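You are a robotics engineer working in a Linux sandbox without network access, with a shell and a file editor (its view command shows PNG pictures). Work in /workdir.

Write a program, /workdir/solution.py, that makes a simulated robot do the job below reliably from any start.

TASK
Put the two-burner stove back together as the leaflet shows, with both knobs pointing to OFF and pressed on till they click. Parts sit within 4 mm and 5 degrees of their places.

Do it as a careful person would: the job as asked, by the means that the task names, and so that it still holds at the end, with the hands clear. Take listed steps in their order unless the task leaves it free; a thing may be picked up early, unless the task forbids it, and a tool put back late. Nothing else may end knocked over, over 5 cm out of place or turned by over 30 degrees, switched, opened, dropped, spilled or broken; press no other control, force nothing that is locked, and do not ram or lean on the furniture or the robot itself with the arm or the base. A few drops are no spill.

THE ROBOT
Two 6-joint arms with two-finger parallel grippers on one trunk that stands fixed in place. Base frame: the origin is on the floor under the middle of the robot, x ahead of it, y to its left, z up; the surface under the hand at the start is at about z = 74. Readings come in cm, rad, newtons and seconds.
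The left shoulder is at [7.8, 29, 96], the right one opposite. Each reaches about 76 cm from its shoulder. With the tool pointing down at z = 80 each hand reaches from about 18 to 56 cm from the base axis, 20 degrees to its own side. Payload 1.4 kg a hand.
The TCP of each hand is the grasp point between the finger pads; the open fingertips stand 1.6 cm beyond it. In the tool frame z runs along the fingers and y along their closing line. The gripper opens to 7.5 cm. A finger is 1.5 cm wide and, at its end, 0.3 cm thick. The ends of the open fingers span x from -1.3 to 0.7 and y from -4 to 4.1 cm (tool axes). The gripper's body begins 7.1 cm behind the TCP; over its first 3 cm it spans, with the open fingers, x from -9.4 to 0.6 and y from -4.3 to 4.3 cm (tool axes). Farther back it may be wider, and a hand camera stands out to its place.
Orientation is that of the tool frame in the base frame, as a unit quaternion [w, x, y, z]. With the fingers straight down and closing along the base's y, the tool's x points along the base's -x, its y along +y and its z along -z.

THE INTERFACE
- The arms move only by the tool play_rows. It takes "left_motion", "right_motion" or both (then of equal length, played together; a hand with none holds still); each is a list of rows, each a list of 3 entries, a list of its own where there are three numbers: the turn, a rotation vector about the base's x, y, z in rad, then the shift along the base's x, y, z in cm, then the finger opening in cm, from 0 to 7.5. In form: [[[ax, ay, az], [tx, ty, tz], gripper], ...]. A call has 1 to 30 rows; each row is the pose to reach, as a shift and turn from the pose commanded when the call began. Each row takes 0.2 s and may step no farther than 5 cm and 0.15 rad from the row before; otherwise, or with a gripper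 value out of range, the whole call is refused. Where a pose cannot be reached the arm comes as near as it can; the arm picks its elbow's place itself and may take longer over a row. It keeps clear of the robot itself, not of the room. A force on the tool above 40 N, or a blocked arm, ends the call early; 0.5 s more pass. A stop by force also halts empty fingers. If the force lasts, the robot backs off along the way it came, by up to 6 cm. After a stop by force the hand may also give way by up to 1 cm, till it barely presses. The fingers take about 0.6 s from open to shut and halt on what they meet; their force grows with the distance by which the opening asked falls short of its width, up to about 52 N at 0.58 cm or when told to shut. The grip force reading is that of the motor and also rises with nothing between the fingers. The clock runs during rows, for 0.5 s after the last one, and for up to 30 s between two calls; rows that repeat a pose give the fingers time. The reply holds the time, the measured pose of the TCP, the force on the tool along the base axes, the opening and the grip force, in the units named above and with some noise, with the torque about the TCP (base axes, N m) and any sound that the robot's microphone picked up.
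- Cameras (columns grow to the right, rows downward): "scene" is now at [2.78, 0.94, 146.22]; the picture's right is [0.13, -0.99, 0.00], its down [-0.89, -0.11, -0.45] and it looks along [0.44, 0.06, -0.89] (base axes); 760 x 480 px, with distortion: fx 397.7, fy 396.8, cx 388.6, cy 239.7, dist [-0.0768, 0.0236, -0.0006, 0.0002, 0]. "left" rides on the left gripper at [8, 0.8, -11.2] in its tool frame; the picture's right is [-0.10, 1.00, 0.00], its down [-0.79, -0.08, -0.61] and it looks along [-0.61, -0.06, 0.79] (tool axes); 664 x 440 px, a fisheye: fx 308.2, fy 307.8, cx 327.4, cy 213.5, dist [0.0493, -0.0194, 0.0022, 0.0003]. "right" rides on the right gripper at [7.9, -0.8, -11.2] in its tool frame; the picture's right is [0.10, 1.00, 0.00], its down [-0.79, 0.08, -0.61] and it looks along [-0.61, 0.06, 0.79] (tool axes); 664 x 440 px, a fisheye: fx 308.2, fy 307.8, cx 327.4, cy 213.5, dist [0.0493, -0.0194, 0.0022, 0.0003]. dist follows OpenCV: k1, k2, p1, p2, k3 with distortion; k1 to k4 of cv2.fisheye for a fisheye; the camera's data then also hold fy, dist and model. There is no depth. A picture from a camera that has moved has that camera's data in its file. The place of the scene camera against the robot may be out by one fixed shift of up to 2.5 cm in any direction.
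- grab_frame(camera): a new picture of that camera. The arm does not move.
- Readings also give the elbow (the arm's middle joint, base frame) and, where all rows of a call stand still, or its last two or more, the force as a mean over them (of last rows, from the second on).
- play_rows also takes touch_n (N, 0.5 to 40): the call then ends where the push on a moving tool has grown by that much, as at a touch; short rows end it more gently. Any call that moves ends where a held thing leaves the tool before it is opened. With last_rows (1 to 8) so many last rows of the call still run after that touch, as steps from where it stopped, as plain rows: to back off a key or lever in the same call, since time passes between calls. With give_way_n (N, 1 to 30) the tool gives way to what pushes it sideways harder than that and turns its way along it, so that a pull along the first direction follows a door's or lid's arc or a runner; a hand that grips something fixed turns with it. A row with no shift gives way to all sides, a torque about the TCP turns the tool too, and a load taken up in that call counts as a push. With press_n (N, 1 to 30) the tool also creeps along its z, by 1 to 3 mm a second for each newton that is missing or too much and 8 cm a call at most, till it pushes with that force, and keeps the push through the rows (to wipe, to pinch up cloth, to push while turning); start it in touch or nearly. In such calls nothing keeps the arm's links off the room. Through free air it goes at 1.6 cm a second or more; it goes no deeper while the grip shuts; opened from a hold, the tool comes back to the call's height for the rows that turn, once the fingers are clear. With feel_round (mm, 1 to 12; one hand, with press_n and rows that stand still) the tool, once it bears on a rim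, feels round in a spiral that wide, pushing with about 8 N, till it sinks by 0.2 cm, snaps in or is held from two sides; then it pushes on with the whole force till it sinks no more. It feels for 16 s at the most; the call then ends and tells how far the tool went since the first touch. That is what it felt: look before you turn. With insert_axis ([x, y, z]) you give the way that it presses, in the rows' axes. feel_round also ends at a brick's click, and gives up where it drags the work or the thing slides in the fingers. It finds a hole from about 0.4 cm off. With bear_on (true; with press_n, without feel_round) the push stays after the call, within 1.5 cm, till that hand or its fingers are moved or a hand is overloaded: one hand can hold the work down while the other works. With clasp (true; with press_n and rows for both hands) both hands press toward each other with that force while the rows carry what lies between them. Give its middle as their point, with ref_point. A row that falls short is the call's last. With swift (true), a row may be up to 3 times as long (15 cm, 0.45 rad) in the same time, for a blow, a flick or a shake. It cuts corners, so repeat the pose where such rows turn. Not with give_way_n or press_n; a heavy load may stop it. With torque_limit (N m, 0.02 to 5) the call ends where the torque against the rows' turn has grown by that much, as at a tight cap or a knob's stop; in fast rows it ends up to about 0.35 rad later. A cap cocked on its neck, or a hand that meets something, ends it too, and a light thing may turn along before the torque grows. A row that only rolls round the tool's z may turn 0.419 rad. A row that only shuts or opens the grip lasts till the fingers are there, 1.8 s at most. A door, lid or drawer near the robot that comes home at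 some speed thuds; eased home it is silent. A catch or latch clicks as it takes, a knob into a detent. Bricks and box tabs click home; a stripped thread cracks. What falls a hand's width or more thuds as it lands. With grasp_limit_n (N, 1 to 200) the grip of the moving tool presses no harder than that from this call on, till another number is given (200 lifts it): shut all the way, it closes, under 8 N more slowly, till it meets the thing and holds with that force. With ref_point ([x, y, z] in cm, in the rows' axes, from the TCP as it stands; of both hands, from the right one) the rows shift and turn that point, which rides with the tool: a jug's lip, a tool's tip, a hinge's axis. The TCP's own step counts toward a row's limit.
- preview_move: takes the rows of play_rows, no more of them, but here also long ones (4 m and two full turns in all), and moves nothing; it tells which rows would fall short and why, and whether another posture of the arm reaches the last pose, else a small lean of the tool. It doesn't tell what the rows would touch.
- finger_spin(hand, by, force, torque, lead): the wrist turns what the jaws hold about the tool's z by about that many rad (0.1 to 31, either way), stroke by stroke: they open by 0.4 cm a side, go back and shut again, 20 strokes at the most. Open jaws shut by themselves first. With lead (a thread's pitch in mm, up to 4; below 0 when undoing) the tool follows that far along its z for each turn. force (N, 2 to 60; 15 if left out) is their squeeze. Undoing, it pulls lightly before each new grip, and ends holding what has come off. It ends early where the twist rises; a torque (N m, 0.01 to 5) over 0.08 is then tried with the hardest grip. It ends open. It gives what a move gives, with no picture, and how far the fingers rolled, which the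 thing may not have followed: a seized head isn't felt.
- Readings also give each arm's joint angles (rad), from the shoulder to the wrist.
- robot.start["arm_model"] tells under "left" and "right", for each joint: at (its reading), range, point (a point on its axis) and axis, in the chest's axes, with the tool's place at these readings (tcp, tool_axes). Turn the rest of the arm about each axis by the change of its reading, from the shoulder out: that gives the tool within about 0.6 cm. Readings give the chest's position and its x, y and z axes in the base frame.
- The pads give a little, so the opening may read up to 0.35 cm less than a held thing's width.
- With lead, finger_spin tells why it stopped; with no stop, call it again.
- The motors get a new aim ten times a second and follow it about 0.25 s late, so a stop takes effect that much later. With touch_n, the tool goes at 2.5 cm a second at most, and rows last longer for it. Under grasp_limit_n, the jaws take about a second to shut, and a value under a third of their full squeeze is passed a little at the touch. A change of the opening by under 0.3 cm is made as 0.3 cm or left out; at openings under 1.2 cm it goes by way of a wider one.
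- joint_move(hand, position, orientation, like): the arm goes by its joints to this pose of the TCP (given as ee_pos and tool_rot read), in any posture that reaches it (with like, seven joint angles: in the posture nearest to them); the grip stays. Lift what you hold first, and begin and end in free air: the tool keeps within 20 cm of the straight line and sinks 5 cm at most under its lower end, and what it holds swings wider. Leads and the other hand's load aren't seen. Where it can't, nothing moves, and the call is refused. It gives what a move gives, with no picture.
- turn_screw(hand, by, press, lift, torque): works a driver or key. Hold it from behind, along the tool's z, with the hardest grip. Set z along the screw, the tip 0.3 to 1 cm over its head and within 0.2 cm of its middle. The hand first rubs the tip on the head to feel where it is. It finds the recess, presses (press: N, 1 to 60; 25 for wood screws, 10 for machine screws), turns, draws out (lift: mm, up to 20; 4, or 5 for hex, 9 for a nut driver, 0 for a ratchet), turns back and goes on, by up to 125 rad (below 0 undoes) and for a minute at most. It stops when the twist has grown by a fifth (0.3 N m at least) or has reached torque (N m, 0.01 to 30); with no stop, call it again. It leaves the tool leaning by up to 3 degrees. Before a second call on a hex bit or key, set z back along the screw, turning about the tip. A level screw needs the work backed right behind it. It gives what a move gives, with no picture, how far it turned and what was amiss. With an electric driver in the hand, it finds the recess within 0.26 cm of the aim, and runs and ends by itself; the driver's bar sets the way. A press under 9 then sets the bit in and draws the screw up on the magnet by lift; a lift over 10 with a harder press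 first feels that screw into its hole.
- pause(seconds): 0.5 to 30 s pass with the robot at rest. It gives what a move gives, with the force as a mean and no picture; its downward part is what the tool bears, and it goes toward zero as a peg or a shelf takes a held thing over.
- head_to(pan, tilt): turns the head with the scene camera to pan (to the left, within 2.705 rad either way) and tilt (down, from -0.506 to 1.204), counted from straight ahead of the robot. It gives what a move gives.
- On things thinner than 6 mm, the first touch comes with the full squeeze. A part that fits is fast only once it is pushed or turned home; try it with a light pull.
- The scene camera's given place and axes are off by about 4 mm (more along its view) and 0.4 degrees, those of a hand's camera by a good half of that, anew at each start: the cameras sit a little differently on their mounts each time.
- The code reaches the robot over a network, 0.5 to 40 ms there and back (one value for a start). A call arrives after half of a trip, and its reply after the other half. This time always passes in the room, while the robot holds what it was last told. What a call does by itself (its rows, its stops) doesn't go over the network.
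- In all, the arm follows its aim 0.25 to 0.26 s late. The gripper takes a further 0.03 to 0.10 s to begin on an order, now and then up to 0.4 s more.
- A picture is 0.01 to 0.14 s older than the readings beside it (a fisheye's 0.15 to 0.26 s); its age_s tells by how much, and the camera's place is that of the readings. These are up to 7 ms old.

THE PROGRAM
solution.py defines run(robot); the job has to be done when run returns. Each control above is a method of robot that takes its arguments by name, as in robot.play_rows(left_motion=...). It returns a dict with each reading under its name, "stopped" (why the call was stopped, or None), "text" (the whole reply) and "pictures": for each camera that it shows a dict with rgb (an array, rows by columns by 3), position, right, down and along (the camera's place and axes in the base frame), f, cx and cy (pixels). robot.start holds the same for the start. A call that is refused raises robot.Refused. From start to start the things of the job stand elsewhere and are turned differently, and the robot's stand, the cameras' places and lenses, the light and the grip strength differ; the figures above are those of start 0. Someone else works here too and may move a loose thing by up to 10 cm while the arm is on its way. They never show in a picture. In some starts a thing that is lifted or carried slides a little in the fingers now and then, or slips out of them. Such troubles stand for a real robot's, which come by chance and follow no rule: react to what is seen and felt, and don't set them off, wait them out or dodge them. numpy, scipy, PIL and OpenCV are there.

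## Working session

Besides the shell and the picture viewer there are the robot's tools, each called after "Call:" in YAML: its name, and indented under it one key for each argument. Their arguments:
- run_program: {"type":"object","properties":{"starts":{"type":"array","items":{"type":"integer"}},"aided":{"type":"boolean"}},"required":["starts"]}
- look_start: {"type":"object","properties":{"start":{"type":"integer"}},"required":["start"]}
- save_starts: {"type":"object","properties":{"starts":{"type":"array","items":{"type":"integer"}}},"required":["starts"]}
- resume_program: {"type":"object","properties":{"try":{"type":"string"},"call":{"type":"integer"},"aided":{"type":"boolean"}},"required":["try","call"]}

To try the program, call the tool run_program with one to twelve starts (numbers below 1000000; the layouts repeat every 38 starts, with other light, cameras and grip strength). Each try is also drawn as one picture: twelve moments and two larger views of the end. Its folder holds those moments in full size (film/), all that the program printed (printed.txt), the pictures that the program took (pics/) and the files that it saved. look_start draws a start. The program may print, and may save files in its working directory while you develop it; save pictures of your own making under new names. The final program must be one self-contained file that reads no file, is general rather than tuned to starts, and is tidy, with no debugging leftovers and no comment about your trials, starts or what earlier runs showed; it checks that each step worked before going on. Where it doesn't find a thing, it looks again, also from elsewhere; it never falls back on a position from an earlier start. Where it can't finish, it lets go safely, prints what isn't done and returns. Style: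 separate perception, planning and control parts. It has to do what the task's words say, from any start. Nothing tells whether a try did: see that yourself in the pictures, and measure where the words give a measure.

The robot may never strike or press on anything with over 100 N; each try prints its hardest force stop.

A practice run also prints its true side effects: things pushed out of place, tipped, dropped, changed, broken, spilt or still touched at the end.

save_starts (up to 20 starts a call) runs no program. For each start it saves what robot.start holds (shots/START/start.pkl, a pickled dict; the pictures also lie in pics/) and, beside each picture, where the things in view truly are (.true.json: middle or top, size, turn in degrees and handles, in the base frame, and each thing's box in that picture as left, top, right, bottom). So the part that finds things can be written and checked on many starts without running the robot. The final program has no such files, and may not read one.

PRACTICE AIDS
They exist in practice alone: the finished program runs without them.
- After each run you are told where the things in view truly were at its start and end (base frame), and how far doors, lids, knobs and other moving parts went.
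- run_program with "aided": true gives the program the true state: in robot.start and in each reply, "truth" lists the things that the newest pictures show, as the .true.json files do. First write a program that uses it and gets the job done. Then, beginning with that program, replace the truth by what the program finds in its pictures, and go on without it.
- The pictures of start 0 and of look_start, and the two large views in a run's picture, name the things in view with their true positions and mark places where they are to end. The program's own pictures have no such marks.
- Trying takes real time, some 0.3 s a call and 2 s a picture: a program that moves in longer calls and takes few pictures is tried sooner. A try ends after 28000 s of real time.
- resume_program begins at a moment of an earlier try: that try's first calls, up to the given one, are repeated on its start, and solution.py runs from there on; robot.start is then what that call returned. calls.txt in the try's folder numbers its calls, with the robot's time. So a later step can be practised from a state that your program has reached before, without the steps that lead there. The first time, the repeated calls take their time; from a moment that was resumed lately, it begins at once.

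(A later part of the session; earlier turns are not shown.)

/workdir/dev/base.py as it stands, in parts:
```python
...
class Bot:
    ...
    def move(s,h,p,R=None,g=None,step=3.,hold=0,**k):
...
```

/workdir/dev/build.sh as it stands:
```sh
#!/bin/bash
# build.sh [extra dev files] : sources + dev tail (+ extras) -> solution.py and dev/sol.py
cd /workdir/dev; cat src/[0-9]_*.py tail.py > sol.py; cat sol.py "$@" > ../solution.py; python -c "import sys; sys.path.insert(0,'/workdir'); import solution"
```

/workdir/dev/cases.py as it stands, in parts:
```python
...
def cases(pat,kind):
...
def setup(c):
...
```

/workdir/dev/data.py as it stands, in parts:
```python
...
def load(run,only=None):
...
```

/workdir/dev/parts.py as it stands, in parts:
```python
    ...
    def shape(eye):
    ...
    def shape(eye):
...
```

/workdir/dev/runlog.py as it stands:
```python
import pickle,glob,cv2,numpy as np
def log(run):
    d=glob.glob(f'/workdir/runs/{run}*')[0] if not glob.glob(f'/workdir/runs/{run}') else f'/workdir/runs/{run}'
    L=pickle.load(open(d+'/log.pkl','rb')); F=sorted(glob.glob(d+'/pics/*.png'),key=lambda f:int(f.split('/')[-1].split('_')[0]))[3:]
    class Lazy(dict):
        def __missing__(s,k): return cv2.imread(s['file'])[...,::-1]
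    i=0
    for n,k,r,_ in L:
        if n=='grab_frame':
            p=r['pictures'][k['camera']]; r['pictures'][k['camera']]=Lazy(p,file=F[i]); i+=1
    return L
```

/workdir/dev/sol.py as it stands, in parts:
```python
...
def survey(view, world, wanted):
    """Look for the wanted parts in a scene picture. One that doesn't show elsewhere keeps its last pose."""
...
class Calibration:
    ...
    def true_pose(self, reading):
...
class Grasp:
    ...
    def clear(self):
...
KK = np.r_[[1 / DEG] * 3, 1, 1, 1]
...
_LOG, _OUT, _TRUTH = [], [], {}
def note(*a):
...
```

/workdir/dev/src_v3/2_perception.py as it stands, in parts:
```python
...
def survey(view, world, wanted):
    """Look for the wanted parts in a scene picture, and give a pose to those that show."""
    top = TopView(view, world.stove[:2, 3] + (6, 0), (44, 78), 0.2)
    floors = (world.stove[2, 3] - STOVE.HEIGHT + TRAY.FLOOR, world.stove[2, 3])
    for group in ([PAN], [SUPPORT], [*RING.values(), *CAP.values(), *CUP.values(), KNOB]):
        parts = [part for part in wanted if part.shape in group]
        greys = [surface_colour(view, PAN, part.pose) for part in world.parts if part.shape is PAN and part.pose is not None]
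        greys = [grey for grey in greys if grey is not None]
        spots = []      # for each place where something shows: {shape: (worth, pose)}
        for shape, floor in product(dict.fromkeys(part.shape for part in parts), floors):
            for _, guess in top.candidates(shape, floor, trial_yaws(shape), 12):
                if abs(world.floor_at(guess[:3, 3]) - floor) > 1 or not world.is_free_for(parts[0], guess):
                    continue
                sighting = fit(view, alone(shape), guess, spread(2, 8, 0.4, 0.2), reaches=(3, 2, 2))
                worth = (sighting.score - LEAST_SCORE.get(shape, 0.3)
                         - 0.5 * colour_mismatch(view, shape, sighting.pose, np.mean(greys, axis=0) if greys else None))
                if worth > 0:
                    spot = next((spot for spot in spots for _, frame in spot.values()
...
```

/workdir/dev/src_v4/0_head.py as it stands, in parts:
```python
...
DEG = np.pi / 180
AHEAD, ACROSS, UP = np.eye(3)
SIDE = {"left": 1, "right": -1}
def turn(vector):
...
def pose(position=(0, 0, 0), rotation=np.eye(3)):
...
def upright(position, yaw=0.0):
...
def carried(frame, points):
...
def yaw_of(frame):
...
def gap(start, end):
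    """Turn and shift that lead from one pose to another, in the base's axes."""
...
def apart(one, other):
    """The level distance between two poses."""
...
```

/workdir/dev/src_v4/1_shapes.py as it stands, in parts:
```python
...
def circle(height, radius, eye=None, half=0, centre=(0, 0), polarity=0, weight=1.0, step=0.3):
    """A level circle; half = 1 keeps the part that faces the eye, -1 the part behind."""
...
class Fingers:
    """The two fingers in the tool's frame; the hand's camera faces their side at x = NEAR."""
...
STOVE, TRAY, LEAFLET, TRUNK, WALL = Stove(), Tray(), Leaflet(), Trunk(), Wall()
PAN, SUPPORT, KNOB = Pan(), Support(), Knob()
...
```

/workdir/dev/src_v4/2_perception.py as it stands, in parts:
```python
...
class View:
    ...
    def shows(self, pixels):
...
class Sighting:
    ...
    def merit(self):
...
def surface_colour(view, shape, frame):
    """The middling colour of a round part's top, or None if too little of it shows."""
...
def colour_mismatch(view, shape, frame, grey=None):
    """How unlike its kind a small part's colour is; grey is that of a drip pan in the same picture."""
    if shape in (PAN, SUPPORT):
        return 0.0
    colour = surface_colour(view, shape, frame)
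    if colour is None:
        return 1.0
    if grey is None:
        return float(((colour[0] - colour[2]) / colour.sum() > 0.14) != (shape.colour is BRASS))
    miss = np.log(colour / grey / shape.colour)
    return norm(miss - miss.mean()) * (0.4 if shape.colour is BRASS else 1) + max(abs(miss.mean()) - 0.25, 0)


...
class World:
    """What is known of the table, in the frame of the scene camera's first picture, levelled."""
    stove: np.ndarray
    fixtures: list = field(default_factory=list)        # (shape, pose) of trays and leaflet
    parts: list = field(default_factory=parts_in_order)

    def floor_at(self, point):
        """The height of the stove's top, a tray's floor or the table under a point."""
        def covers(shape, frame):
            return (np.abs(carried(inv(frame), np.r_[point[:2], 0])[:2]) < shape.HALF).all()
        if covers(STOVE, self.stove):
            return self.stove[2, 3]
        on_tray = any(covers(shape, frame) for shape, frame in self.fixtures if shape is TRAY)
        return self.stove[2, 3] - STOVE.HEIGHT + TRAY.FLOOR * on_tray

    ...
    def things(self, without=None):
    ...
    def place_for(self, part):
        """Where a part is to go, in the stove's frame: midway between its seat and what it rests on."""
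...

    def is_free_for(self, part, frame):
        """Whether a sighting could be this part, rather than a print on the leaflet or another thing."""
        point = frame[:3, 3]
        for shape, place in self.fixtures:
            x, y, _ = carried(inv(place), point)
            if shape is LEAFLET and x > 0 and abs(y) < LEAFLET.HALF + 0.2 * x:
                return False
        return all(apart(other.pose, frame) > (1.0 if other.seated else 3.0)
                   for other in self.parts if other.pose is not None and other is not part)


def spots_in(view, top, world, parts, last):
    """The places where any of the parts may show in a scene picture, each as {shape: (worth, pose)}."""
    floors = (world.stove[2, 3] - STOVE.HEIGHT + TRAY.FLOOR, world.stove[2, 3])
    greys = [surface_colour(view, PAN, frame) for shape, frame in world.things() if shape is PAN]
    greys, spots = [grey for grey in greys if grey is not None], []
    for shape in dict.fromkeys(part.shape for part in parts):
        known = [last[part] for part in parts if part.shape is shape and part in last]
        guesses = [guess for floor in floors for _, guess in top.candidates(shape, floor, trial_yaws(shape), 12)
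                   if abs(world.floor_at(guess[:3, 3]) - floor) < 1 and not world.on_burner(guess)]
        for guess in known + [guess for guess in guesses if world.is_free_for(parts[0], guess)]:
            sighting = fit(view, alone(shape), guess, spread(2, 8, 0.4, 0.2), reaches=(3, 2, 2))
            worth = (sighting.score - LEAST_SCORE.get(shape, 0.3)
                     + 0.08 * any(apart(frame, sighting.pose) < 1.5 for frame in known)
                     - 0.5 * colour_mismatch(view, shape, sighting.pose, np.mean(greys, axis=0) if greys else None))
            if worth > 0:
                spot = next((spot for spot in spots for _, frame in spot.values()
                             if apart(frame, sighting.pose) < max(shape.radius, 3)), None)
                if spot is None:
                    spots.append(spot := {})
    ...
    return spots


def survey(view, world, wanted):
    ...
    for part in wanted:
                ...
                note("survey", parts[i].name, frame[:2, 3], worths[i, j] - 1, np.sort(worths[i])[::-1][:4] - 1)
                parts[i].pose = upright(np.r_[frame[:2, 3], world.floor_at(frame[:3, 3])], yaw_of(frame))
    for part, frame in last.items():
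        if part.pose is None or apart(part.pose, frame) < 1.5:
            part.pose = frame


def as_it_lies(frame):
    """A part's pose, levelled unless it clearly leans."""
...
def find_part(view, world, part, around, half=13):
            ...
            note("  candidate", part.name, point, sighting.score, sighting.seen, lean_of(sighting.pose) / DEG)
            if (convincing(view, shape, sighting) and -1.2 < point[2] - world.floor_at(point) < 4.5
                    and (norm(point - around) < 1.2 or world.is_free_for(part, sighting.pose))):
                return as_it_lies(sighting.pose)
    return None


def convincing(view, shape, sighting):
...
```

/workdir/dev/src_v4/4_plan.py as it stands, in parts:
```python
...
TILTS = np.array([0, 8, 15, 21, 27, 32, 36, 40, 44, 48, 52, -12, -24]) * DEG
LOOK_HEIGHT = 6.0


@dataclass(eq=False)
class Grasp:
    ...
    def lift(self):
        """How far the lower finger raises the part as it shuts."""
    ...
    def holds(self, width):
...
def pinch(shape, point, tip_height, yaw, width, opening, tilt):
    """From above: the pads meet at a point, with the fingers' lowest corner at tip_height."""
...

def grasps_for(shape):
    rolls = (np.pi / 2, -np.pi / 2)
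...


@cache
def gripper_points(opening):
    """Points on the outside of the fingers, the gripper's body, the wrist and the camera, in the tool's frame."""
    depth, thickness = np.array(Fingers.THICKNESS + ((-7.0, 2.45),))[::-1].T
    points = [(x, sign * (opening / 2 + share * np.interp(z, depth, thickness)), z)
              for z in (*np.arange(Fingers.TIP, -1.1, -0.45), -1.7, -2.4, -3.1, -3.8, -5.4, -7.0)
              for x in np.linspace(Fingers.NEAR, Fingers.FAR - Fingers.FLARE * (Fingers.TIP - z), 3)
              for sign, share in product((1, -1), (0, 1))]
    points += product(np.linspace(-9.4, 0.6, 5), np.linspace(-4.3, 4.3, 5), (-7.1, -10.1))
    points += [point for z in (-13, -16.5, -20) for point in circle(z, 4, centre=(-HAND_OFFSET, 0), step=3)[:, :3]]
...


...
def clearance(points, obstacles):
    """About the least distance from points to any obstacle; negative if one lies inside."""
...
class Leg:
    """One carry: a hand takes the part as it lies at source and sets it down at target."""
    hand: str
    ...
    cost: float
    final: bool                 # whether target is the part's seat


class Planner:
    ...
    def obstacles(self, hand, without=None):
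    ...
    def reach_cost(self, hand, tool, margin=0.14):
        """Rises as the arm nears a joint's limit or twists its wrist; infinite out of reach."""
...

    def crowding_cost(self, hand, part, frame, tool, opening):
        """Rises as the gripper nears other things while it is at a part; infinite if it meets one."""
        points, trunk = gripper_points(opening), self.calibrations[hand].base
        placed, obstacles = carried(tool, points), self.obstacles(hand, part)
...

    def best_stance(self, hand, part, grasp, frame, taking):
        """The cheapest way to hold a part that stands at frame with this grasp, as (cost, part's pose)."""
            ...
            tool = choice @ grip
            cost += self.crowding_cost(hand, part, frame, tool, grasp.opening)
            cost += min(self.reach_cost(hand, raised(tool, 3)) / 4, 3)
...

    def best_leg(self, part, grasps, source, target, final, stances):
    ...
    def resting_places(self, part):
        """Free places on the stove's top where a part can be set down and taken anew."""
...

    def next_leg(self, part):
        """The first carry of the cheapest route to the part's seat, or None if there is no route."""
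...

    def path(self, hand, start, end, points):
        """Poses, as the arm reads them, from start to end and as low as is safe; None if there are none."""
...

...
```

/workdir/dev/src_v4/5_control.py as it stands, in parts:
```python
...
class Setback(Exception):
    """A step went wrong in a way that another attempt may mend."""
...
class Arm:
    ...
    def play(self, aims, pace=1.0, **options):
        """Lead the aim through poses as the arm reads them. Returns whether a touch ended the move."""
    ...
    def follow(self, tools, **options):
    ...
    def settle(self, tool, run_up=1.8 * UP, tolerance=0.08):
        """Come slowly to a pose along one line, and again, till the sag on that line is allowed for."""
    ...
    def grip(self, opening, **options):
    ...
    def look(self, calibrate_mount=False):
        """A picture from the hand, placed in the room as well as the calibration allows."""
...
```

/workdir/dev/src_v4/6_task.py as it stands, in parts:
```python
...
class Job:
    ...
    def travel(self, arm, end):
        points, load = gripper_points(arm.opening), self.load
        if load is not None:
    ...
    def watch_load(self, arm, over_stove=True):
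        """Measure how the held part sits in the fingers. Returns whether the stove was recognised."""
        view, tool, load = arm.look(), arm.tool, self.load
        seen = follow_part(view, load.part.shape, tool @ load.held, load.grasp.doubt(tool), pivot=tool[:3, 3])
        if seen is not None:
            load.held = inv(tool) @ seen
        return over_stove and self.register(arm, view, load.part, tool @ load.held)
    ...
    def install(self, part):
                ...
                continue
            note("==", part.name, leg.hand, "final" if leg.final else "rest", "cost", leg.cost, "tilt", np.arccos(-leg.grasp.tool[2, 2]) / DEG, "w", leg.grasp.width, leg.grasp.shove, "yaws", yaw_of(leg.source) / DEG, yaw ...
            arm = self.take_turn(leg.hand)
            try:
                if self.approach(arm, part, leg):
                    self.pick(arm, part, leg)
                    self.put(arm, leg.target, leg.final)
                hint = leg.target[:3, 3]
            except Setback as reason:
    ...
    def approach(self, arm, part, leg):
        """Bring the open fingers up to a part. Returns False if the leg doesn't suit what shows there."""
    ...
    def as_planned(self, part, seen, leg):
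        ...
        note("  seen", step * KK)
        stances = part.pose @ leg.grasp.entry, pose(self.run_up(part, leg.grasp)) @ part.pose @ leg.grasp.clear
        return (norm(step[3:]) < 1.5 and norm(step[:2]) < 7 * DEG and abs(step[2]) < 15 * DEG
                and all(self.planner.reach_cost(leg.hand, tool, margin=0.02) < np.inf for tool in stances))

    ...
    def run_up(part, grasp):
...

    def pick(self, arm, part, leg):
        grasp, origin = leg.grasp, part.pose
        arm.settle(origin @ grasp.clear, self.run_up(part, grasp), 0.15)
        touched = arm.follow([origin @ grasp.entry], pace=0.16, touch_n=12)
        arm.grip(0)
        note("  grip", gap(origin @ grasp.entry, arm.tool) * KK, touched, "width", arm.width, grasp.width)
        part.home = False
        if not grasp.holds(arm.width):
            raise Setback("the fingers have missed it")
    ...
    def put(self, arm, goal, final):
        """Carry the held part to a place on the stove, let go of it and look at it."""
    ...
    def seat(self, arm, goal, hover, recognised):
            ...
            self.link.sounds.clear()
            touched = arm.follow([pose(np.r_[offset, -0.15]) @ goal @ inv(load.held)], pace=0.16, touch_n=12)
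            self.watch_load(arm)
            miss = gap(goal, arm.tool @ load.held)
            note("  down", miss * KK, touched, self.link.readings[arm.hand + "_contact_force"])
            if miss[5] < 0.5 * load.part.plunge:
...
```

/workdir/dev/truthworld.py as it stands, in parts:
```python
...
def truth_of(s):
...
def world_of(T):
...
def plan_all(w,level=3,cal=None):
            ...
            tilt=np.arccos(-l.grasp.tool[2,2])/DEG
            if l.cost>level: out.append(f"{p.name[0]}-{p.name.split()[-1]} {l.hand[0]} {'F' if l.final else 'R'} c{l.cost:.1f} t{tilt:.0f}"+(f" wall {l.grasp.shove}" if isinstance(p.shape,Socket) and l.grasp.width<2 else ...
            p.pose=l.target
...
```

```bash
cd /workdir/dev && cat > /tmp/gaps.py <<'EOF'
import sys; sys.path.insert(0,'/workdir/dev')
from truthworld import *
for s in range(26):
    try: w=world_of(truth_of(s))
    except Exception as e: print(s,e); continue
    out=[]
    for p in w.parts:
        if p.pose is None or p.shape in (PAN,SUPPORT): continue
        for sh,fr in w.fixtures:
            if sh is TRAY:
                x,y,_=carried(inv(fr),p.pose[:3,3])
                if abs(x)<19.5 and abs(y)<16:
                    gx,gy=19-abs(x)-p.shape.radius,15.5-abs(y)-p.shape.radius
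                    if max(gx,gy)<2.0: out.append(f'{p.name[0]}-{p.name.split()[-1]} {gx*1:.1f},{gy:.1f} ({x:.0f},{y:.0f})')
    print(s,out)
EOF
python /tmp/gaps.py
```

```text
0 []
1 ['l-cap -0.1,-0.3 (-16,13)']
2 []
3 ['l-cup 1.6,1.3 (14,11)']
4 []
5 ['l-cup -0.9,-0.7 (17,13)']
6 ['l-cup -1.9,-0.1 (18,13)']
7 []
8 ['l-cup -1.6,-0.4 (18,13)', 's-cup 0.9,-1.0 (16,-14)']
9 ['l-knob 1.7,1.6 (-16,-12)', 'r-knob 0.3,1.8 (-17,12)']
10 []
11 []
12 ['s-cup 0.5,0.5 (16,-13)']
13 ['s-cup 1.1,-1.3 (16,-15)']
14 []
15 []
16 []
17 ['l-cup -1.6,0.8 (18,12)']
18 []
19 []
20 []
21 ['l-knob 1.1,1.8 (-16,-12)']
22 ['s-cup 0.3,-1.0 (16,-14)']
23 []
24 ['l-cup 0.4,-1.4 (16,14)', 's-cup -2.0,1.0 (19,-12)']
25 ['s-cup 2.0,0.4 (15,-13)']
```

```bash
cd /workdir/dev && grep -n "large burner cap" ../runs/019_start1/notes.txt | head -20; cat mont.py
```

```text
9:[4,0] survey large burner cap [ 31.41 -32.36] 0.22 [ 0.22 -1.   -1.   -1.  ]
179:[234,56] == large burner cap right final cost 3.81 tilt 27.00 w 6.20 0.00 yaws -90.05 46.78
180:[237,57]   candidate large burner cap [ 31.39 -32.6   75.63] 0.75 1.00 0.64
185:[247,59]       T large burner cap [31.3, -34.0, 77.6] 1
190:[252,60]       T large burner cap [52.9, -18.3, 82.2] 12
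207:[263,63]   candidate large burner cap [44.72 11.35 83.69] 0.63 0.79 2.50
208:[263,63]   candidate large burner cap [43.81 10.77 84.82] 0.39 1.00 5.15
209:[263,63]   candidate large burner cap [43.34  7.87 85.29] 0.36 1.00 10.27
210:[263,63]   candidate large burner cap [44.43 11.45 84.24] 0.39 0.90 5.04
211:[263,63]   candidate large burner cap [43.37 23.67 81.81] 0.41 1.00 9.97
212:[263,63]   candidate large burner cap [43.2  22.47 82.58] 0.38 1.00 10.26
213:[263,63]   candidate large burner cap [39.74 20.88 83.78] 0.32 1.00 6.65
214:[263,63]   candidate large burner cap [44.73 11.38 82.59] 0.33 0.42 1.04
215:[268,64]   candidate large burner cap [43.11 -4.21 82.18] 0.48 0.87 3.65
216:[268,64]   candidate large burner cap [43.49 -4.92 81.65] 0.45 0.65 2.30
217:[268,64]   candidate large burner cap [43.89 -5.7  81.05] 0.44 0.62 1.26
218:[268,64]   candidate large burner cap [46.81 10.37 81.56] 0.00 0.00 0.00
219:[268,64]   candidate large burner cap [64.92  1.26 83.48] 0.56 1.00 6.12
220:[268,64]   candidate large burner cap [62.34 -4.14 83.7 ] 0.51 1.00 3.31
221:[268,64]   candidate large burner cap [43.49 -4.92 81.65] 0.45 0.65 2.30
import cv2,numpy as np,sys,glob,pickle
# usage: mont.py run cols scale crop(x0,y0,x1,y1|-) ids...   (ids = picture numbers as in notes.txt)
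run,cols,sc,crop=sys.argv[1],int(sys.argv[2]),float(sys.argv[3]),sys.argv[4]
from runlog import log; L=log(run)
P=[(k['camera'],r['pictures'][k['camera']]) for n,k,r,_ in L if n=='grab_frame']
ims=[]
for i in sys.argv[5:]:
    cam,im=P[int(i)]; im=im['rgb'][...,::-1]
    im=np.ascontiguousarray(im[::-1,::-1]) if cam!='scene' else cv2.resize(im,(664,440))
    if crop!='-':
        x0,y0,x1,y1=map(int,crop.split(',')); im=im[y0:y1,x0:x1]
    im=cv2.resize(im,None,fx=sc,fy=sc,interpolation=cv2.INTER_CUBIC if sc>1 else cv2.INTER_AREA)
    cv2.putText(im,i,(5,18),0,0.6,(0,255,255),2); ims.append(im)
while len(ims)%cols: ims.append(ims[0]*0)
cv2.imwrite('/tmp/a.png',np.vstack([np.hstack(ims[i:i+cols]) for i in range(0,len(ims),cols)]))
```

```bash
cd /workdir/dev && python mont.py 019_start1 2 1.6 120,100,560,400 57 58
```

```text
(no output)
```

View /tmp/a.png

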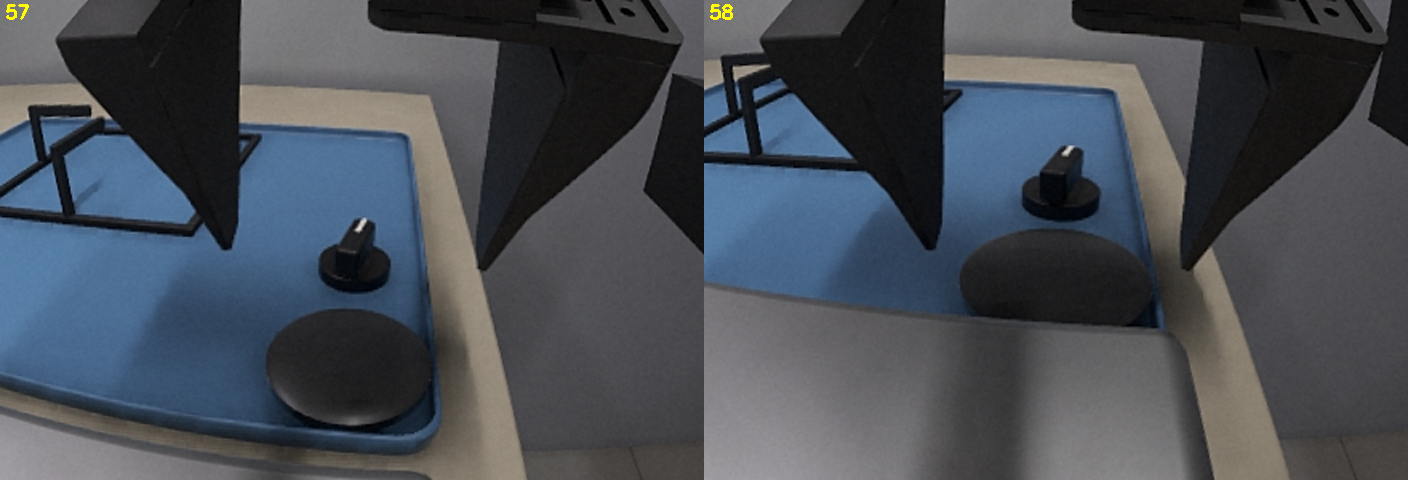

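```bash
cd /workdir/dev && (python replay.py 019_start16 > /tmp/rp1.txt 2>&1 &) ; (python replay.py 019_start22 019_start25 > /tmp/rp2.txt 2>&1 &) ; cat /tmp/p3.py; grep -n "survey\|SETBACK\|T large burner cup\|==" ../runs/019_start16/notes.txt | head -60 | cut -c1-150
```

```text
import sys; sys.path.insert(0,'/workdir/dev')
from cases import *
import sol
for run in sys.argv[1:]:
  lastp={}
  for c in cases(run,'survey'):
    v,w,P=setup(c)
    for n in c['names']:
        if n in lastp: P[n].pose=lastp[n]
    if c['pic']>5: P['large burner cup'].pose=None
    survey(v,w,[P[n] for n in c['names']])
    bad=[]
    for n in c['names']:
        p=P[n]; lastp[n]=p.pose
        if p.pose is None: bad.append(n+' none'); continue
        tp,t=true_pose(c,p.shape,p.pose[:3,3])
        if not norm((tp-p.pose[:3,3])[:2])<1.5: bad.append(f'{n} {p.pose[:2,3]} vs {tp[:2]}')
    print(run,c['pic'],len(c['names']),bad)
1:[4,0] survey left drip pan [46.82 45.8 ] 0.07 [0.21 0.07]
2:[4,0] survey right drip pan [ 44.02 -54.18] 0.21 [0.21 0.07]
3:[4,0] survey left pan support [64.23 43.48] 0.31 [0.31 0.31]
4:[4,0] survey right pan support [ 62.72 -54.19] 0.31 [0.31 0.31]
5:[4,0] survey large burner cup [ 76.88 -32.55] 0.34 [0.34 0.08 0.05 0.01]
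6:[4,0] survey small burner cup [68.53 29.06] 0.38 [ 0.38  0.2  -1.   -1.  ]
7:[4,0] survey large flame ring [58.95 25.74] 0.48 [ 0.48  0.2   0.11 -1.  ]
8:[4,0] survey small flame ring [ 76.13 -40.47] 0.32 [0.32 0.23 0.14 0.13]
9:[4,0] survey large burner cap [ 54.68 -36.84] 0.14 [ 0.14 -1.   -1.   -1.  ]
10:[4,0] survey small burner cap [49.15 28.99] 0.17 [ 0.17 -1.   -1.   -1.  ]
11:[4,0] survey left knob [39.98 26.64] 0.25 [ 0.28  0.25 -1.   -1.  ]
12:[4,0] survey right knob [ 38.08 -41.49] 0.28 [ 0.28  0.25 -1.   -1.  ]
21:[30,8] == left drip pan left final cost 1.72 tilt 56.00 w 0.40 0.00 yaws 90.42 29.94
45:[61,15] == right drip pan right final cost 1.69 tilt 56.00 w 0.40 0.00 yaws -89.90 -45.06
71:[96,23] == large burner cup right rest cost 10.48 tilt 45.00 w 1.18 0 yaws -15.04 104.94
77:[110,26]       T large burner cup [76.5, -30.9, 76.8] 4
81:[112,26] SETBACK stopped in row 19 (right hand): the held thing left the tool; the commanded pose 0.00
82:[119,27]       T large burner cup [38.9, 33.5, 75.4] 0
84:[119,27] survey left pan support [64.24 43.56] 0.39 [0.39 0.38]
85:[119,27] survey right pan support [ 62.68 -53.99] 0.39 [0.39 0.38]
86:[119,27] survey small burner cup [68.69 29.16] 0.14 [ 0.14  0.08 -1.   -1.  ]
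87:[119,27] survey large flame ring [59.08 25.83] 0.19 [ 0.19  0.03 -1.   -1.  ]
88:[119,27] survey small burner cap [39.94 31.9 ] 0.19 [ 0.19 -1.   -1.   -1.  ]
89:[119,27] survey right knob [ 38.09 -41.33] 0.02 [ 0.02 -1.   -1.   -1.  ]
99:[125,29] survey left pan support [64.24 43.56] 0.40 [0.4  0.38]
100:[125,29] survey right pan support [ 62.86 -54.15] 0.39 [0.39 0.39]
101:[125,29] survey small burner cup [68.69 29.16] 0.14 [ 0.14  0.08 -1.  ]
102:[125,29] survey large flame ring [59.08 25.84] 0.19 [ 0.19  0.03 -1.  ]
103:[125,29] survey small burner cap [39.95 31.9 ] 0.28 [ 0.28 -1.   -1.  ]
105:[127,30] survey left pan support [64.28 43.61] 0.41 [0.44 0.41]
106:[127,30] survey right pan support [ 63.01 -54.13] 0.45 [0.45 0.4 ]
107:[127,30] survey small burner cup [68.74 29.22] 0.19 [ 0.19  0.11 -1.   -1.  ]
108:[127,30] survey large flame ring [59.11 25.85] 0.21 [ 0.21  0.08 -1.   -1.  ]
109:[127,30] survey small burner cap [39.95 31.89] 0.25 [ 0.25 -1.   -1.   -1.  ]
110:[127,30] survey right knob [ 38.18 -41.32] 0.11 [ 0.11 -1.   -1.   -1.  ]
112:[129,31] survey left pan support [64.22 43.59] 0.39 [0.39 0.39]
113:[129,31] survey right pan support [ 62.86 -54.11] 0.40 [0.4  0.38]
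114:[129,31] survey small burner cup [68.61 29.12] 0.20 [ 0.2   0.07 -1.   -1.  ]
115:[129,31] survey large flame ring [59.08 25.82] 0.16 [ 0.16 -1.   -1.   -1.  ]
116:[129,31] survey small burner cap [39.98 31.96] 0.26 [ 0.26 -1.   -1.   -1.  ]
117:[129,31] survey right knob [ 38.14 -41.38] 0.06 [ 0.06 -1.   -1.   -1.  ]
172:[153,38] == large burner cup right final cost 2.19 tilt 36.00 w 5.80 0.00 yaws 15.02 44.94
180:[156,39] == large burner cup right final cost 2.14 tilt 36.00 w 5.80 0.00 yaws 0.02 44.94
189:[159,40] SETBACK it isn't where it was 7.50
191:[165,41] survey left pan support [64.39 43.65] 0.39 [0.39 0.39]
192:[165,41] survey right pan support [ 62.68 -53.96] 0.40 [0.4  0.38]
193:[165,41] survey small burner cup [68.71 29.17] 0.11 [ 0.11  0.08 -1.   -1.  ]
194:[165,41] survey large flame ring [59.1  25.84] 0.16 [ 0.16  0.04 -1.   -1.  ]
195:[165,41] survey small burner cap [39.94 31.92] 0.26 [ 0.26 -1.   -1.   -1.  ]
196:[165,41] survey right knob [ 38.09 -41.32] 0.02 [ 0.02 -1.   -1.   -1.  ]
198:[167,42] survey left pan support [64.25 43.57] 0.39 [0.39 0.39]
199:[167,42] survey right pan support [ 62.67 -53.96] 0.40 [0.4  0.38]
200:[167,42] survey small burner cup [68.7  29.17] 0.13 [ 0.13  0.09 -1.   -1.  ]
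201:[167,42] survey large flame ring [59.1  25.84] 0.16 [ 0.16  0.03 -1.   -1.  ]
202:[167,42] survey small burner cap [39.94 31.92] 0.27 [ 0.27 -1.   -1.   -1.  ]
203:[167,42] survey right knob [ 38.09 -41.32] 0.02 [ 0.02 -1.   -1.   -1.  ]
205:[169,43] survey left pan support [64.29 43.61] 0.40 [0.44 0.4 ]
206:[169,43] survey right pan support [ 63.01 -54.13] 0.45 [0.45 0.4 ]
207:[169,43] survey small burner cup [68.75 29.23] 0.19 [ 0.19  0.12 -1.   -1.  ]
208:[169,43] survey large flame ring [59.12 25.86] 0.20 [ 0.2   0.07 -1.   -1.  ]
```

```bash
cd /workdir/dev && python mont.py 019_start16 2 1.2 - 0 27
```

```text
(no output)
```

View /tmp/a.png

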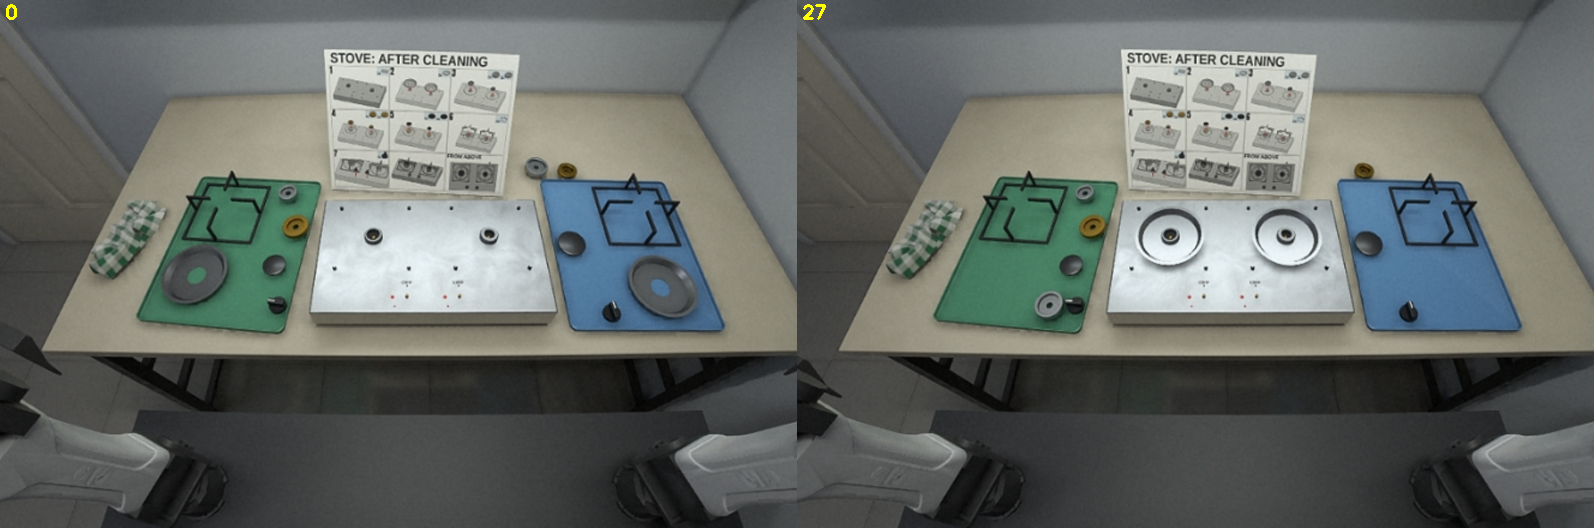

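```bash
cd /workdir/dev && cat runlog.py; python - <<'EOF'
from runlog import log
L=log('019_start4')
for i,(n,k,r,_) in enumerate(L):
    if k.get('press_n'):
        print(i,k['press_n'],r['text'][:700].replace('\n',' | '))
        h='left' if 'left_motion' in k else 'right'
        for j in range(i-1,i+5):
            if h+'_ee_pos' in L[j][2]: print('   ',L[j][0],(L[j][1].get(h+'_motion') or [[0,0]])[-1][1],L[j][2][h+'_ee_pos'],L[j][2][h+'_contact_force'])
        break
EOF
cat /tmp/rp1.txt
```

```text
import pickle,glob,cv2,numpy as np
def log(run):
    d=glob.glob(f'/workdir/runs/{run}*')[0] if not glob.glob(f'/workdir/runs/{run}') else f'/workdir/runs/{run}'
    L=pickle.load(open(d+'/log.pkl','rb')); F=sorted(glob.glob(d+'/pics/*.png'),key=lambda f:int(f.split('/')[-1].split('_')[0]))[3:]
    class Lazy(dict):
        def __missing__(s,k): return cv2.imread(s['file'])[...,::-1]
    i=0
    for n,k,r,_ in L:
        if n=='grab_frame':
            p=r['pictures'][k['camera']]; r['pictures'][k['camera']]=Lazy(p,file=F[i]); i+=1
    return L
388 20 time_s: 692.2 | left_ee_pos: [33.58, 3.17, 83.12] | left_tool_rot: [-0.05, 0.059, 0.997, 0.005] | left_contact_force: [-0.1, 1.9, 21.8] | left_mean force: [1.36, -0.28, 18.64] | left_ft_torque: [0.08, -0.42, -0.02] | left_gripper_width: 1.09 | left_finger_force: 57.9 | left_joint angles: [0.688, 0.77, 0.0, 1.381, 1.08, 1.518, 0.565] | left_elbow: [21.72, 17.1, 115.0] | right_ee_pos: [13.92, -50.03, 98.99] | right_tool_rot: [0.001, 0.562, 0.827, -0.002] | right_contact_force: [0.3, 0.5, -0.8] | right_mean force: [0.13, -0.25, -0.09] | right_ft_torque: [-0.05, 0.0, -0.02] | right_gripper_width: 1.87 | right_finger_force: 0.0 | right_joint angles: [-1.194, -0.052, 0.0, 1.836, 1.353, 1.573, 0.0] | right_elbow: [6.2, -30.58,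 122.4]
    play_rows [0.0, 0.0, 0.0] [33.58, 3.17, 83.12] [-0.1, 1.9, 21.8]
    play_rows [0.0, 0.0, 0.0] [33.7, 3.16, 83.27] [-0.9, 0.2, 5.4]
    play_rows [0.0, 0.0, 0.0] [33.66, 3.12, 83.16] [-3.3, 4.0, 0.9]
    play_rows [0.0, 0.0, 2.25] [33.67, 3.13, 85.02] [-1.8, 1.5, -0.8]
    play_rows [0.0, 0.0, 3.0] [33.71, 3.15, 87.94] [0.4, 0.1, -0.9]
```

```bash
cd /workdir/dev && python - <<'EOF'
import re
def sub(f,a,b):
    s=open('src/'+f).read(); assert s.count(a)==1,(f,a,s.count(a)); open('src/'+f,'w').write(s.replace(a,b))

# --- sweep check and slides
f='4_plan.py'
sub(f,'''def grasps_for(shape):''','''def touches_for(shape):
    """Ways to set the fingertips on top of a small round part, to slide it."""
    top = shape.recess_floor if isinstance(shape, Socket) else shape.height
    return [pinch(shape, (Fingers.NEAR, 0, top), top, 0, 1.3, 1.3, tilt) for tilt in TILTS[:5]]


def grasps_for(shape):''')
sub(f,'''def gripper_points(opening):
    """Points on the outside of the fingers, the gripper's body, the wrist and the camera, in the tool's frame."""
    depth, thickness = np.array(Fingers.THICKNESS + ((-7.0, 2.45),))[::-1].T
    points = [(x, sign * (opening / 2 + share * np.interp(z, depth, thickness)), z)
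              for z in (*np.arange(Fingers.TIP, -1.1, -0.45), -1.7, -2.4, -3.1, -3.8, -5.4, -7.0)
              for x in np.linspace(Fingers.NEAR, Fingers.FAR - Fingers.FLARE * (Fingers.TIP - z), 3)
              for sign, share in product((1, -1), (0, 1))]
''','''def gripper_points(opening, least_opening):
    """Points round the gripper, the wrist, the camera and the room that the fingers sweep, in the tool's frame."""
    depth, thickness = np.array(Fingers.THICKNESS + ((-7.0, 2.45),))[::-1].T
    points = [(x, sign * y, z)
              for z in (*np.arange(Fingers.TIP, -1.1, -0.45), -1.7, -2.4, -3.1, -3.8, -5.4, -7.0)
              for x in np.linspace(Fingers.NEAR, Fingers.FAR - Fingers.FLARE * (Fingers.TIP - z), 3)
              for y in np.linspace(least_opening / 2, opening / 2 + np.interp(z, depth, thickness), 3) for sign in (1, -1)]
''')
sub(f,'''    def crowding_cost(self, hand, part, frame, tool, opening):''','''    def crowding_cost(self, hand, part, grasp, frame, tool):''')
sub(f,'''gripper_points(opening), self.calibrations[hand].base''','''gripper_points(grasp.opening, grasp.width), self.calibrations[hand].base''')
sub(f,'''self.crowding_cost(hand, part, frame, tool, grasp.opening)''','''self.crowding_cost(hand, part, grasp, frame, tool)''')
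sub(f,'''    """One carry: a hand takes the part as it lies at source and sets it down at target."""''','''    """One move: a hand takes the part as it lies at source and brings it to target."""''')
sub(f,'''    final: bool                 # whether target is the part's seat
''','''    final: bool = False         # whether target is the part's seat
    sliding: bool = False       # whether the part is slid, not carried
''')
s=open('src/'+f).read()
a=s.index('    def next_leg(self, part):'); b=s.index('    def path(self')
s=s[:a]+'''    def best_route(self, part, source):
        """The cheapest way to carry a part from source to its seat, as (cost, first leg)."""
        grasps, stances, goal = grasps_for(part.shape), {}, self.world.stove @ self.world.place_for(part)
        best = self.best_leg(part, grasps, source, goal, True, stances)
        total = best.cost
        for place in self.resting_places(part) if total > DETOUR else []:
            first = self.best_leg(part, grasps, source, place, False, stances)
            if first.cost + DETOUR < total:
                cost = first.cost + DETOUR + self.best_leg(part, grasps, place, goal, True, stances).cost
                if cost < total:
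                    best, total = first, cost
        return total, best

    def best_slide(self, part):
        """The cheapest way to slide a hemmed-in part toward where there is most room."""
        shifts = [pose(turn(UP * heading) @ (3 * AHEAD)) for heading in np.arange(0, 360, 20) * DEG]
        rim = carried(part.pose, circle(0.5, part.shape.radius)[:, :3])
        shift = max(shifts, key=lambda shift: clearance(carried(shift, rim), self.obstacles(part.side, part)))
        best = Leg(None, None, None, None, np.inf)
        for hand, touch in product(SIDE, touches_for(part.shape)):
            cost, source = self.best_stance(hand, part, touch, part.pose, True)
            if cost < best.cost:
                end = shift @ source @ touch.tool
                cost += touch.cost + self.reach_cost(hand, end) + self.crowding_cost(hand, part, touch, shift @ source, end)
                best = min(best, Leg(hand, touch, source, shift @ source, cost, sliding=True), key=lambda leg: leg.cost)
        return best

    def next_leg(self, part):
        """The first move of the cheapest route to the part's seat, or None if there is no route."""
        total, best = self.best_route(part, part.pose)
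        if total > DETOUR and isinstance(part.shape, (Socket, Cap)):
            slide = self.best_slide(part)
            if slide.cost + DETOUR < total and slide.cost + DETOUR + self.best_route(part, slide.target)[0] < total:
                return slide
        return best if total < np.inf else None

'''+s[b:]
s=s.replace("LOOK_HEIGHT = 6.0\n","LOOK_HEIGHT = 6.0\nDETOUR = 4.0                # the cost of one more leg in a route\n")
open('src/'+f,'w').write(s)

f='6_task.py'
sub(f,"gripper_points(arm.opening), self.load","gripper_points(arm.opening, arm.opening), self.load")
sub(f,'''                if self.approach(arm, part, leg):
                    self.pick(arm, part, leg)
                    self.put(arm, leg.target, leg.final)
''','''                if self.approach(arm, part, leg):
                    self.move(arm, part, leg)
''')
sub(f,'''    def pick(self, arm, part, leg):
        grasp, origin = leg.grasp, part.pose
        arm.settle(origin @ grasp.clear, self.run_up(part, grasp), 0.15)
        touched = arm.follow([origin @ grasp.entry], pace=0.16, touch_n=12)
        arm.grip(0)
        note("  grip", gap(origin @ grasp.entry, arm.tool) * KK, touched, "width", arm.width, grasp.width)
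        part.home = False
''','''    def move(self, arm, part, leg):
        arm.settle(part.pose @ leg.grasp.clear, self.run_up(part, leg.grasp), 0.15)
        arm.follow([part.pose @ leg.grasp.entry], pace=0.16, touch_n=12)
        note("  at it", gap(part.pose @ leg.grasp.entry, arm.tool) * KK)
        part.home = False
        if leg.sliding:
            self.slide(arm, part, pose((leg.target - leg.source)[:3, 3]))
        else:
            self.pick(arm, part, leg.grasp)
            self.put(arm, leg.target, leg.final)

    @staticmethod
    def slide(arm, part, shift):
        """Draw a part along with the fingertips pressed lightly on its top."""
        part.pose = shift @ part.pose
        arm.play([arm.aim] * 10 + [shift @ arm.aim], pace=0.1, press_n=4, insert_axis=[0, 0, -1])
        arm.lift(3, pace=0.4)

    def pick(self, arm, part, grasp):
        origin = part.pose
        arm.grip(0)
        note("  grip", "width", arm.width, grasp.width)
''')
sub(f,'''        view, tool, load = arm.look(), arm.tool, self.load
''','''        view, tool, load = arm.look(), arm.tool, self.load
        if not load.grasp.holds(arm.width):
            raise Setback("it has slipped in the fingers")
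''')
sub(f,'''            touched = arm.follow([pose(np.r_[offset, -0.15])''','''            arm.follow([pose(np.r_[offset, -0.15])''')
sub(f,'''miss * KK, touched, self.link''','''miss * KK, self.link''')
sub(f,'''"final" if leg.final else "rest"''','''"final" if leg.final else "slide" if leg.sliding else "rest"''')
sub(f,'''        stances = part.pose @ leg.grasp.entry, pose(self.run_up(part, leg.grasp)) @ part.pose @ leg.grasp.clear
        return (norm(step[3:]) < 1.5 and norm(step[:2]) < 7 * DEG and abs(step[2]) < 15 * DEG
''','''        stances = part.pose @ leg.grasp.entry, pose(self.run_up(part, leg.grasp)) @ part.pose @ leg.grasp.clear
        return (norm(step[3:5]) < 1.0 and abs(step[5]) < 1.5 and norm(step[:2]) < 7 * DEG and abs(step[2]) < 15 * DEG
''')

# --- colour reference
f='2_perception.py'
sub(f,'''    parts: list = field(default_factory=parts_in_order)
''','''    parts: list = field(default_factory=parts_in_order)
    grey: np.ndarray = None                             # a drip pan's colour to the scene camera, off the stove
''')
sub(f,'''    greys = [surface_colour(view, PAN, frame) for shape, frame in world.things() if shape is PAN]
    greys, spots = [grey for grey in greys if grey is not None], []
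''','''    spots = []
''')
sub(f,"np.mean(greys, axis=0) if greys else None))","world.grey))")
sub(f,'''                parts[i].pose = upright(np.r_[frame[:2, 3], world.floor_at(frame[:3, 3])], yaw_of(frame))
''','''                parts[i].pose = upright(np.r_[frame[:2, 3], world.floor_at(frame[:3, 3])], yaw_of(frame))
                if parts[i].shape is PAN and world.grey is None:
                    world.grey = surface_colour(view, PAN, frame)
''')
sub(f,"grey is that of a drip pan in the same picture","grey is a drip pan's colour to the same camera")
EOF
./build.sh; cat /tmp/rp1.txt /tmp/rp2.txt; grep -h "  seen" ../runs/019_*/notes.txt | python -c "
import sys,re,numpy as np
A=np.array([[float(x) for x in re.findall(r'-?\d+\.?\d*',l.split('seen')[1])] for l in sys.stdin])
d=np.hypot(A[:,3],A[:,4]); print(len(d),np.percentile(d,[50,75,90,95]),(d>1).sum(),(d>1.5).sum(),np.percentile(abs(A[:,5]),[50,90,98]))"
```

```text
227 [0.26       0.43596983 0.61450496 0.82440568] 7 7 [0.14  0.53  0.784]
```

```bash
cd /workdir/dev && python - <<'EOF'
def sub(f,a,b):
    s=open('src/'+f).read(); assert s.count(a)==1,(f,a,s.count(a)); open('src/'+f,'w').write(s.replace(a,b))
f='2_perception.py'
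sub(f,'''                if parts[i].shape is PAN and world.grey is None:
                    world.grey = surface_colour(view, PAN, frame)
''','''        if world.grey is None:
            greys = [surface_colour(view, PAN, frame) for shape, frame in world.things() if shape is PAN]
            world.grey = np.mean(greys, axis=0) if greys and all(grey is not None for grey in greys) else None
''')
sub(f,'''    def is_free_for(self, part, frame):
        """Whether a sighting could be this part, rather than a print on the leaflet or another thing."""
        point = frame[:3, 3]
        for shape, place in self.fixtures:
            x, y, _ = carried(inv(place), point)
            if shape is LEAFLET and x > 0 and abs(y) < LEAFLET.HALF + 0.2 * x:
                return False
        return all(apart(other.pose, frame) > (1.0 if other.seated else 3.0)
                   for other in self.parts if other.pose is not None and other is not part)
''','''    def rivals(self, part, frame):
        """The other parts that are believed to be where this one shows."""
        return [other for other in self.parts if other.pose is not None and other is not part
                and apart(other.pose, frame) < (1.0 if other.seated and other.shape is not part.shape else 3.0)]

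    def is_free_for(self, part, frame, beyond_doubt=False):
        """Whether a sighting could be this part, rather than a print on the leaflet or another thing."""
        for shape, place in self.fixtures:
            x, y, _ = carried(inv(place), frame[:3, 3])
            if shape is LEAFLET and x > 0 and abs(y) < LEAFLET.HALF + 0.2 * x:
                return False
        return all(beyond_doubt and not other.seated for other in self.rivals(part, frame))
''')
sub(f,'''            if (convincing(view, shape, sighting) and -1.2 < point[2] - world.floor_at(point) < 4.5
                    and (norm(point - around) < 1.2 or world.is_free_for(part, sighting.pose))):
                return as_it_lies(sighting.pose)
''','''            if convincing(view, shape, sighting) and -1.2 < point[2] - world.floor_at(point) < 4.5:
                if norm(point - around) < 1.2:
                    return as_it_lies(sighting.pose)
                if world.is_free_for(part, sighting.pose, beyond_doubt=sighting.merit() > 0.8):
                    for other in world.rivals(part, sighting.pose):
                        other.pose = None
                    return as_it_lies(sighting.pose)
''')
EOF
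./build.sh; sleep 120; cat /tmp/rp1.txt /tmp/rp2.txt; ls ../runs/019*/cases.pkl; ps aux | grep replay | head
```

```text
agent     6406  0.0  0.0   4320  2580 ?        S    15:38   0:00 grep replayls: cannot access '../runs/019*/cases.pkl': No such file or directory
```

```bash
cd /workdir/dev && while [ ! -f ../runs/019_start16/cases.pkl ]; do sleep 5; done; cat > /tmp/p4.py <<'EOF'
import sys; sys.path.insert(0,'/workdir/dev')
from cases import *
import sol
for run in sys.argv[1:]:
  lastp={}; grey=None
  C=cases(run,'survey')
  for c in C[:5]:
    v,w,P=setup(c); w.grey=grey
    for n in c['names']:
        if n in lastp: P[n].pose=lastp[n]
    if c['pic']>5 and 'large burner cup' in c['names']: P['large burner cup'].pose=None
    sol._OUT.clear()
    survey(v,w,[P[n] for n in c['names']]); grey=w.grey
    bad=[]
    for n in c['names']:
        p=P[n]; lastp[n]=p.pose
        if p.pose is None: bad.append(n+' none'); continue
        tp,t=true_pose(c,p.shape,p.pose[:3,3])
        if not norm((tp-p.pose[:3,3])[:2])<1.5: bad.append(f'{n} {p.pose[:2,3]} vs {tp[:2]}')
    print(run,c['pic'],len(c['names']),bad,' '.join(l.split()[2][0]+l.split('[')[1].split()[-1][:3]+':'+l.split(']')[2].split()[0] for l in sol._OUT))
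EOF
python /tmp/p4.py 019_start16
```

```text
019_start16 0 12 [] lpan:0.07 rpan:0.21 lsup:0.31 rsup:0.31 lcup:0.34 scup:0.38 lrin:0.48 srin:0.32 lcap:0.14 scap:0.17 lkno:0.25 rkno:0.28
019_start16 27 10 [] lsup:0.39 rsup:0.39 lcup:0.44 scup:0.47 lrin:0.56 srin:0.42 lcap:0.23 scap:0.25 lkno:0.30 rkno:0.37
019_start16 29 10 [] lsup:0.40 rsup:0.39 lcup:0.45 scup:0.47 lrin:0.57 srin:0.40 lcap:0.24 scap:0.25 lkno:0.28 rkno:0.37
019_start16 30 10 [] lsup:0.41 rsup:0.45 lcup:0.46 scup:0.50 lrin:0.55 srin:0.43 lcap:0.21 scap:0.27 lkno:0.27 rkno:0.47
019_start16 31 10 [] lsup:0.39 rsup:0.40 lcup:0.44 scup:0.51 lrin:0.56 srin:0.39 lcap:0.25 scap:0.24 lkno:0.31 rkno:0.39
```

```bash
cd /workdir/dev && python - <<'EOF'
def sub(f,a,b):
    s=open('src/'+f).read(); assert s.count(a)==1,(f,a,s.count(a)); open('src/'+f,'w').write(s.replace(a,b))
sub('2_perception.py',"greys = [surface_colour(view, PAN, frame) for shape, frame in world.things() if shape is PAN]","greys = [surface_colour(view, PAN, part.pose) for part in parts if part.shape is PAN and part.pose is not None]")
EOF
sed -i "s/{'F' if l.final else 'R'}/{'F' if l.final else 'S' if l.sliding else 'R'}/; s/if l.cost>level:/if l.cost>level or l.sliding:/" truthworld.py
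./build.sh; pkill -f replay.py; (python truthworld.py 1 3 5 7 9 11 13 15 17 19 21 23 25 > /tmp/tw1.txt 2>&1 &); python truthworld.py 0 2 4 6 8 10 12 14 16 18 20 22 24 > /tmp/tw2.txt 2>&1; sleep 20; cat /tmp/tw1.txt /tmp/tw2.txt
```

```text
1 l-cup r R c4.0 t48 d66.7 | s-cup l F c5.1 t36 d53.9 | l-cap r S c0.0 t0 d25.4
3 
5 l-cup r R c4.4 t32 d59.7
7 s-cup l F c4.5 t27 d55.9
9 l-knob l F c4.1 t0 d22.4
11 
13 
15 l-cup r R c9.8 t54 wall 0 d73.1
17 l-cup r R c5.9 t44 d58.9
19 
21 l-cup r R c4.2 t36 d58.7 | s-cup l F c4.8 t36 d59.6
23 
25 l-cup r R c5.2 t48 d67.6 | s-cup l F c5.0 t36 d53.3 | s-cap l F c5.8 t36 d32.4
0 
2 l-cup r R c4.1 t44 d60.1
4 l-cup r R c5.8 t52 d68.9 | l-knob l F c5.1 t0 d26.7
6 l-cup r F c5.4 t32 d59.3
8 l-cup r R c6.6 t45 wall 0 d66.0 | s-cup l R c4.2 t44 d64.1
10 l-knob l F c4.3 t24 d22.5
12 s-cup l F c5.2 t32 d53.3 | l-knob l F c4.7 t0 d21.6
14 s-ring r R c5.0 t48 d66.5
16 l-cup r R c9.5 t54 wall 0 d70.5 | s-ring r R c14.6 t45 wall 1.5 d70.1
18 l-knob l F c6.6 t12 d23.3
20 l-cap l F c5.1 t27 d59.3
22 l-cup r R c5.2 t52 d68.9 | s-cup l F c4.2 t32 d58.4
24 s-cup l F c5.8 t36 d53.5
```

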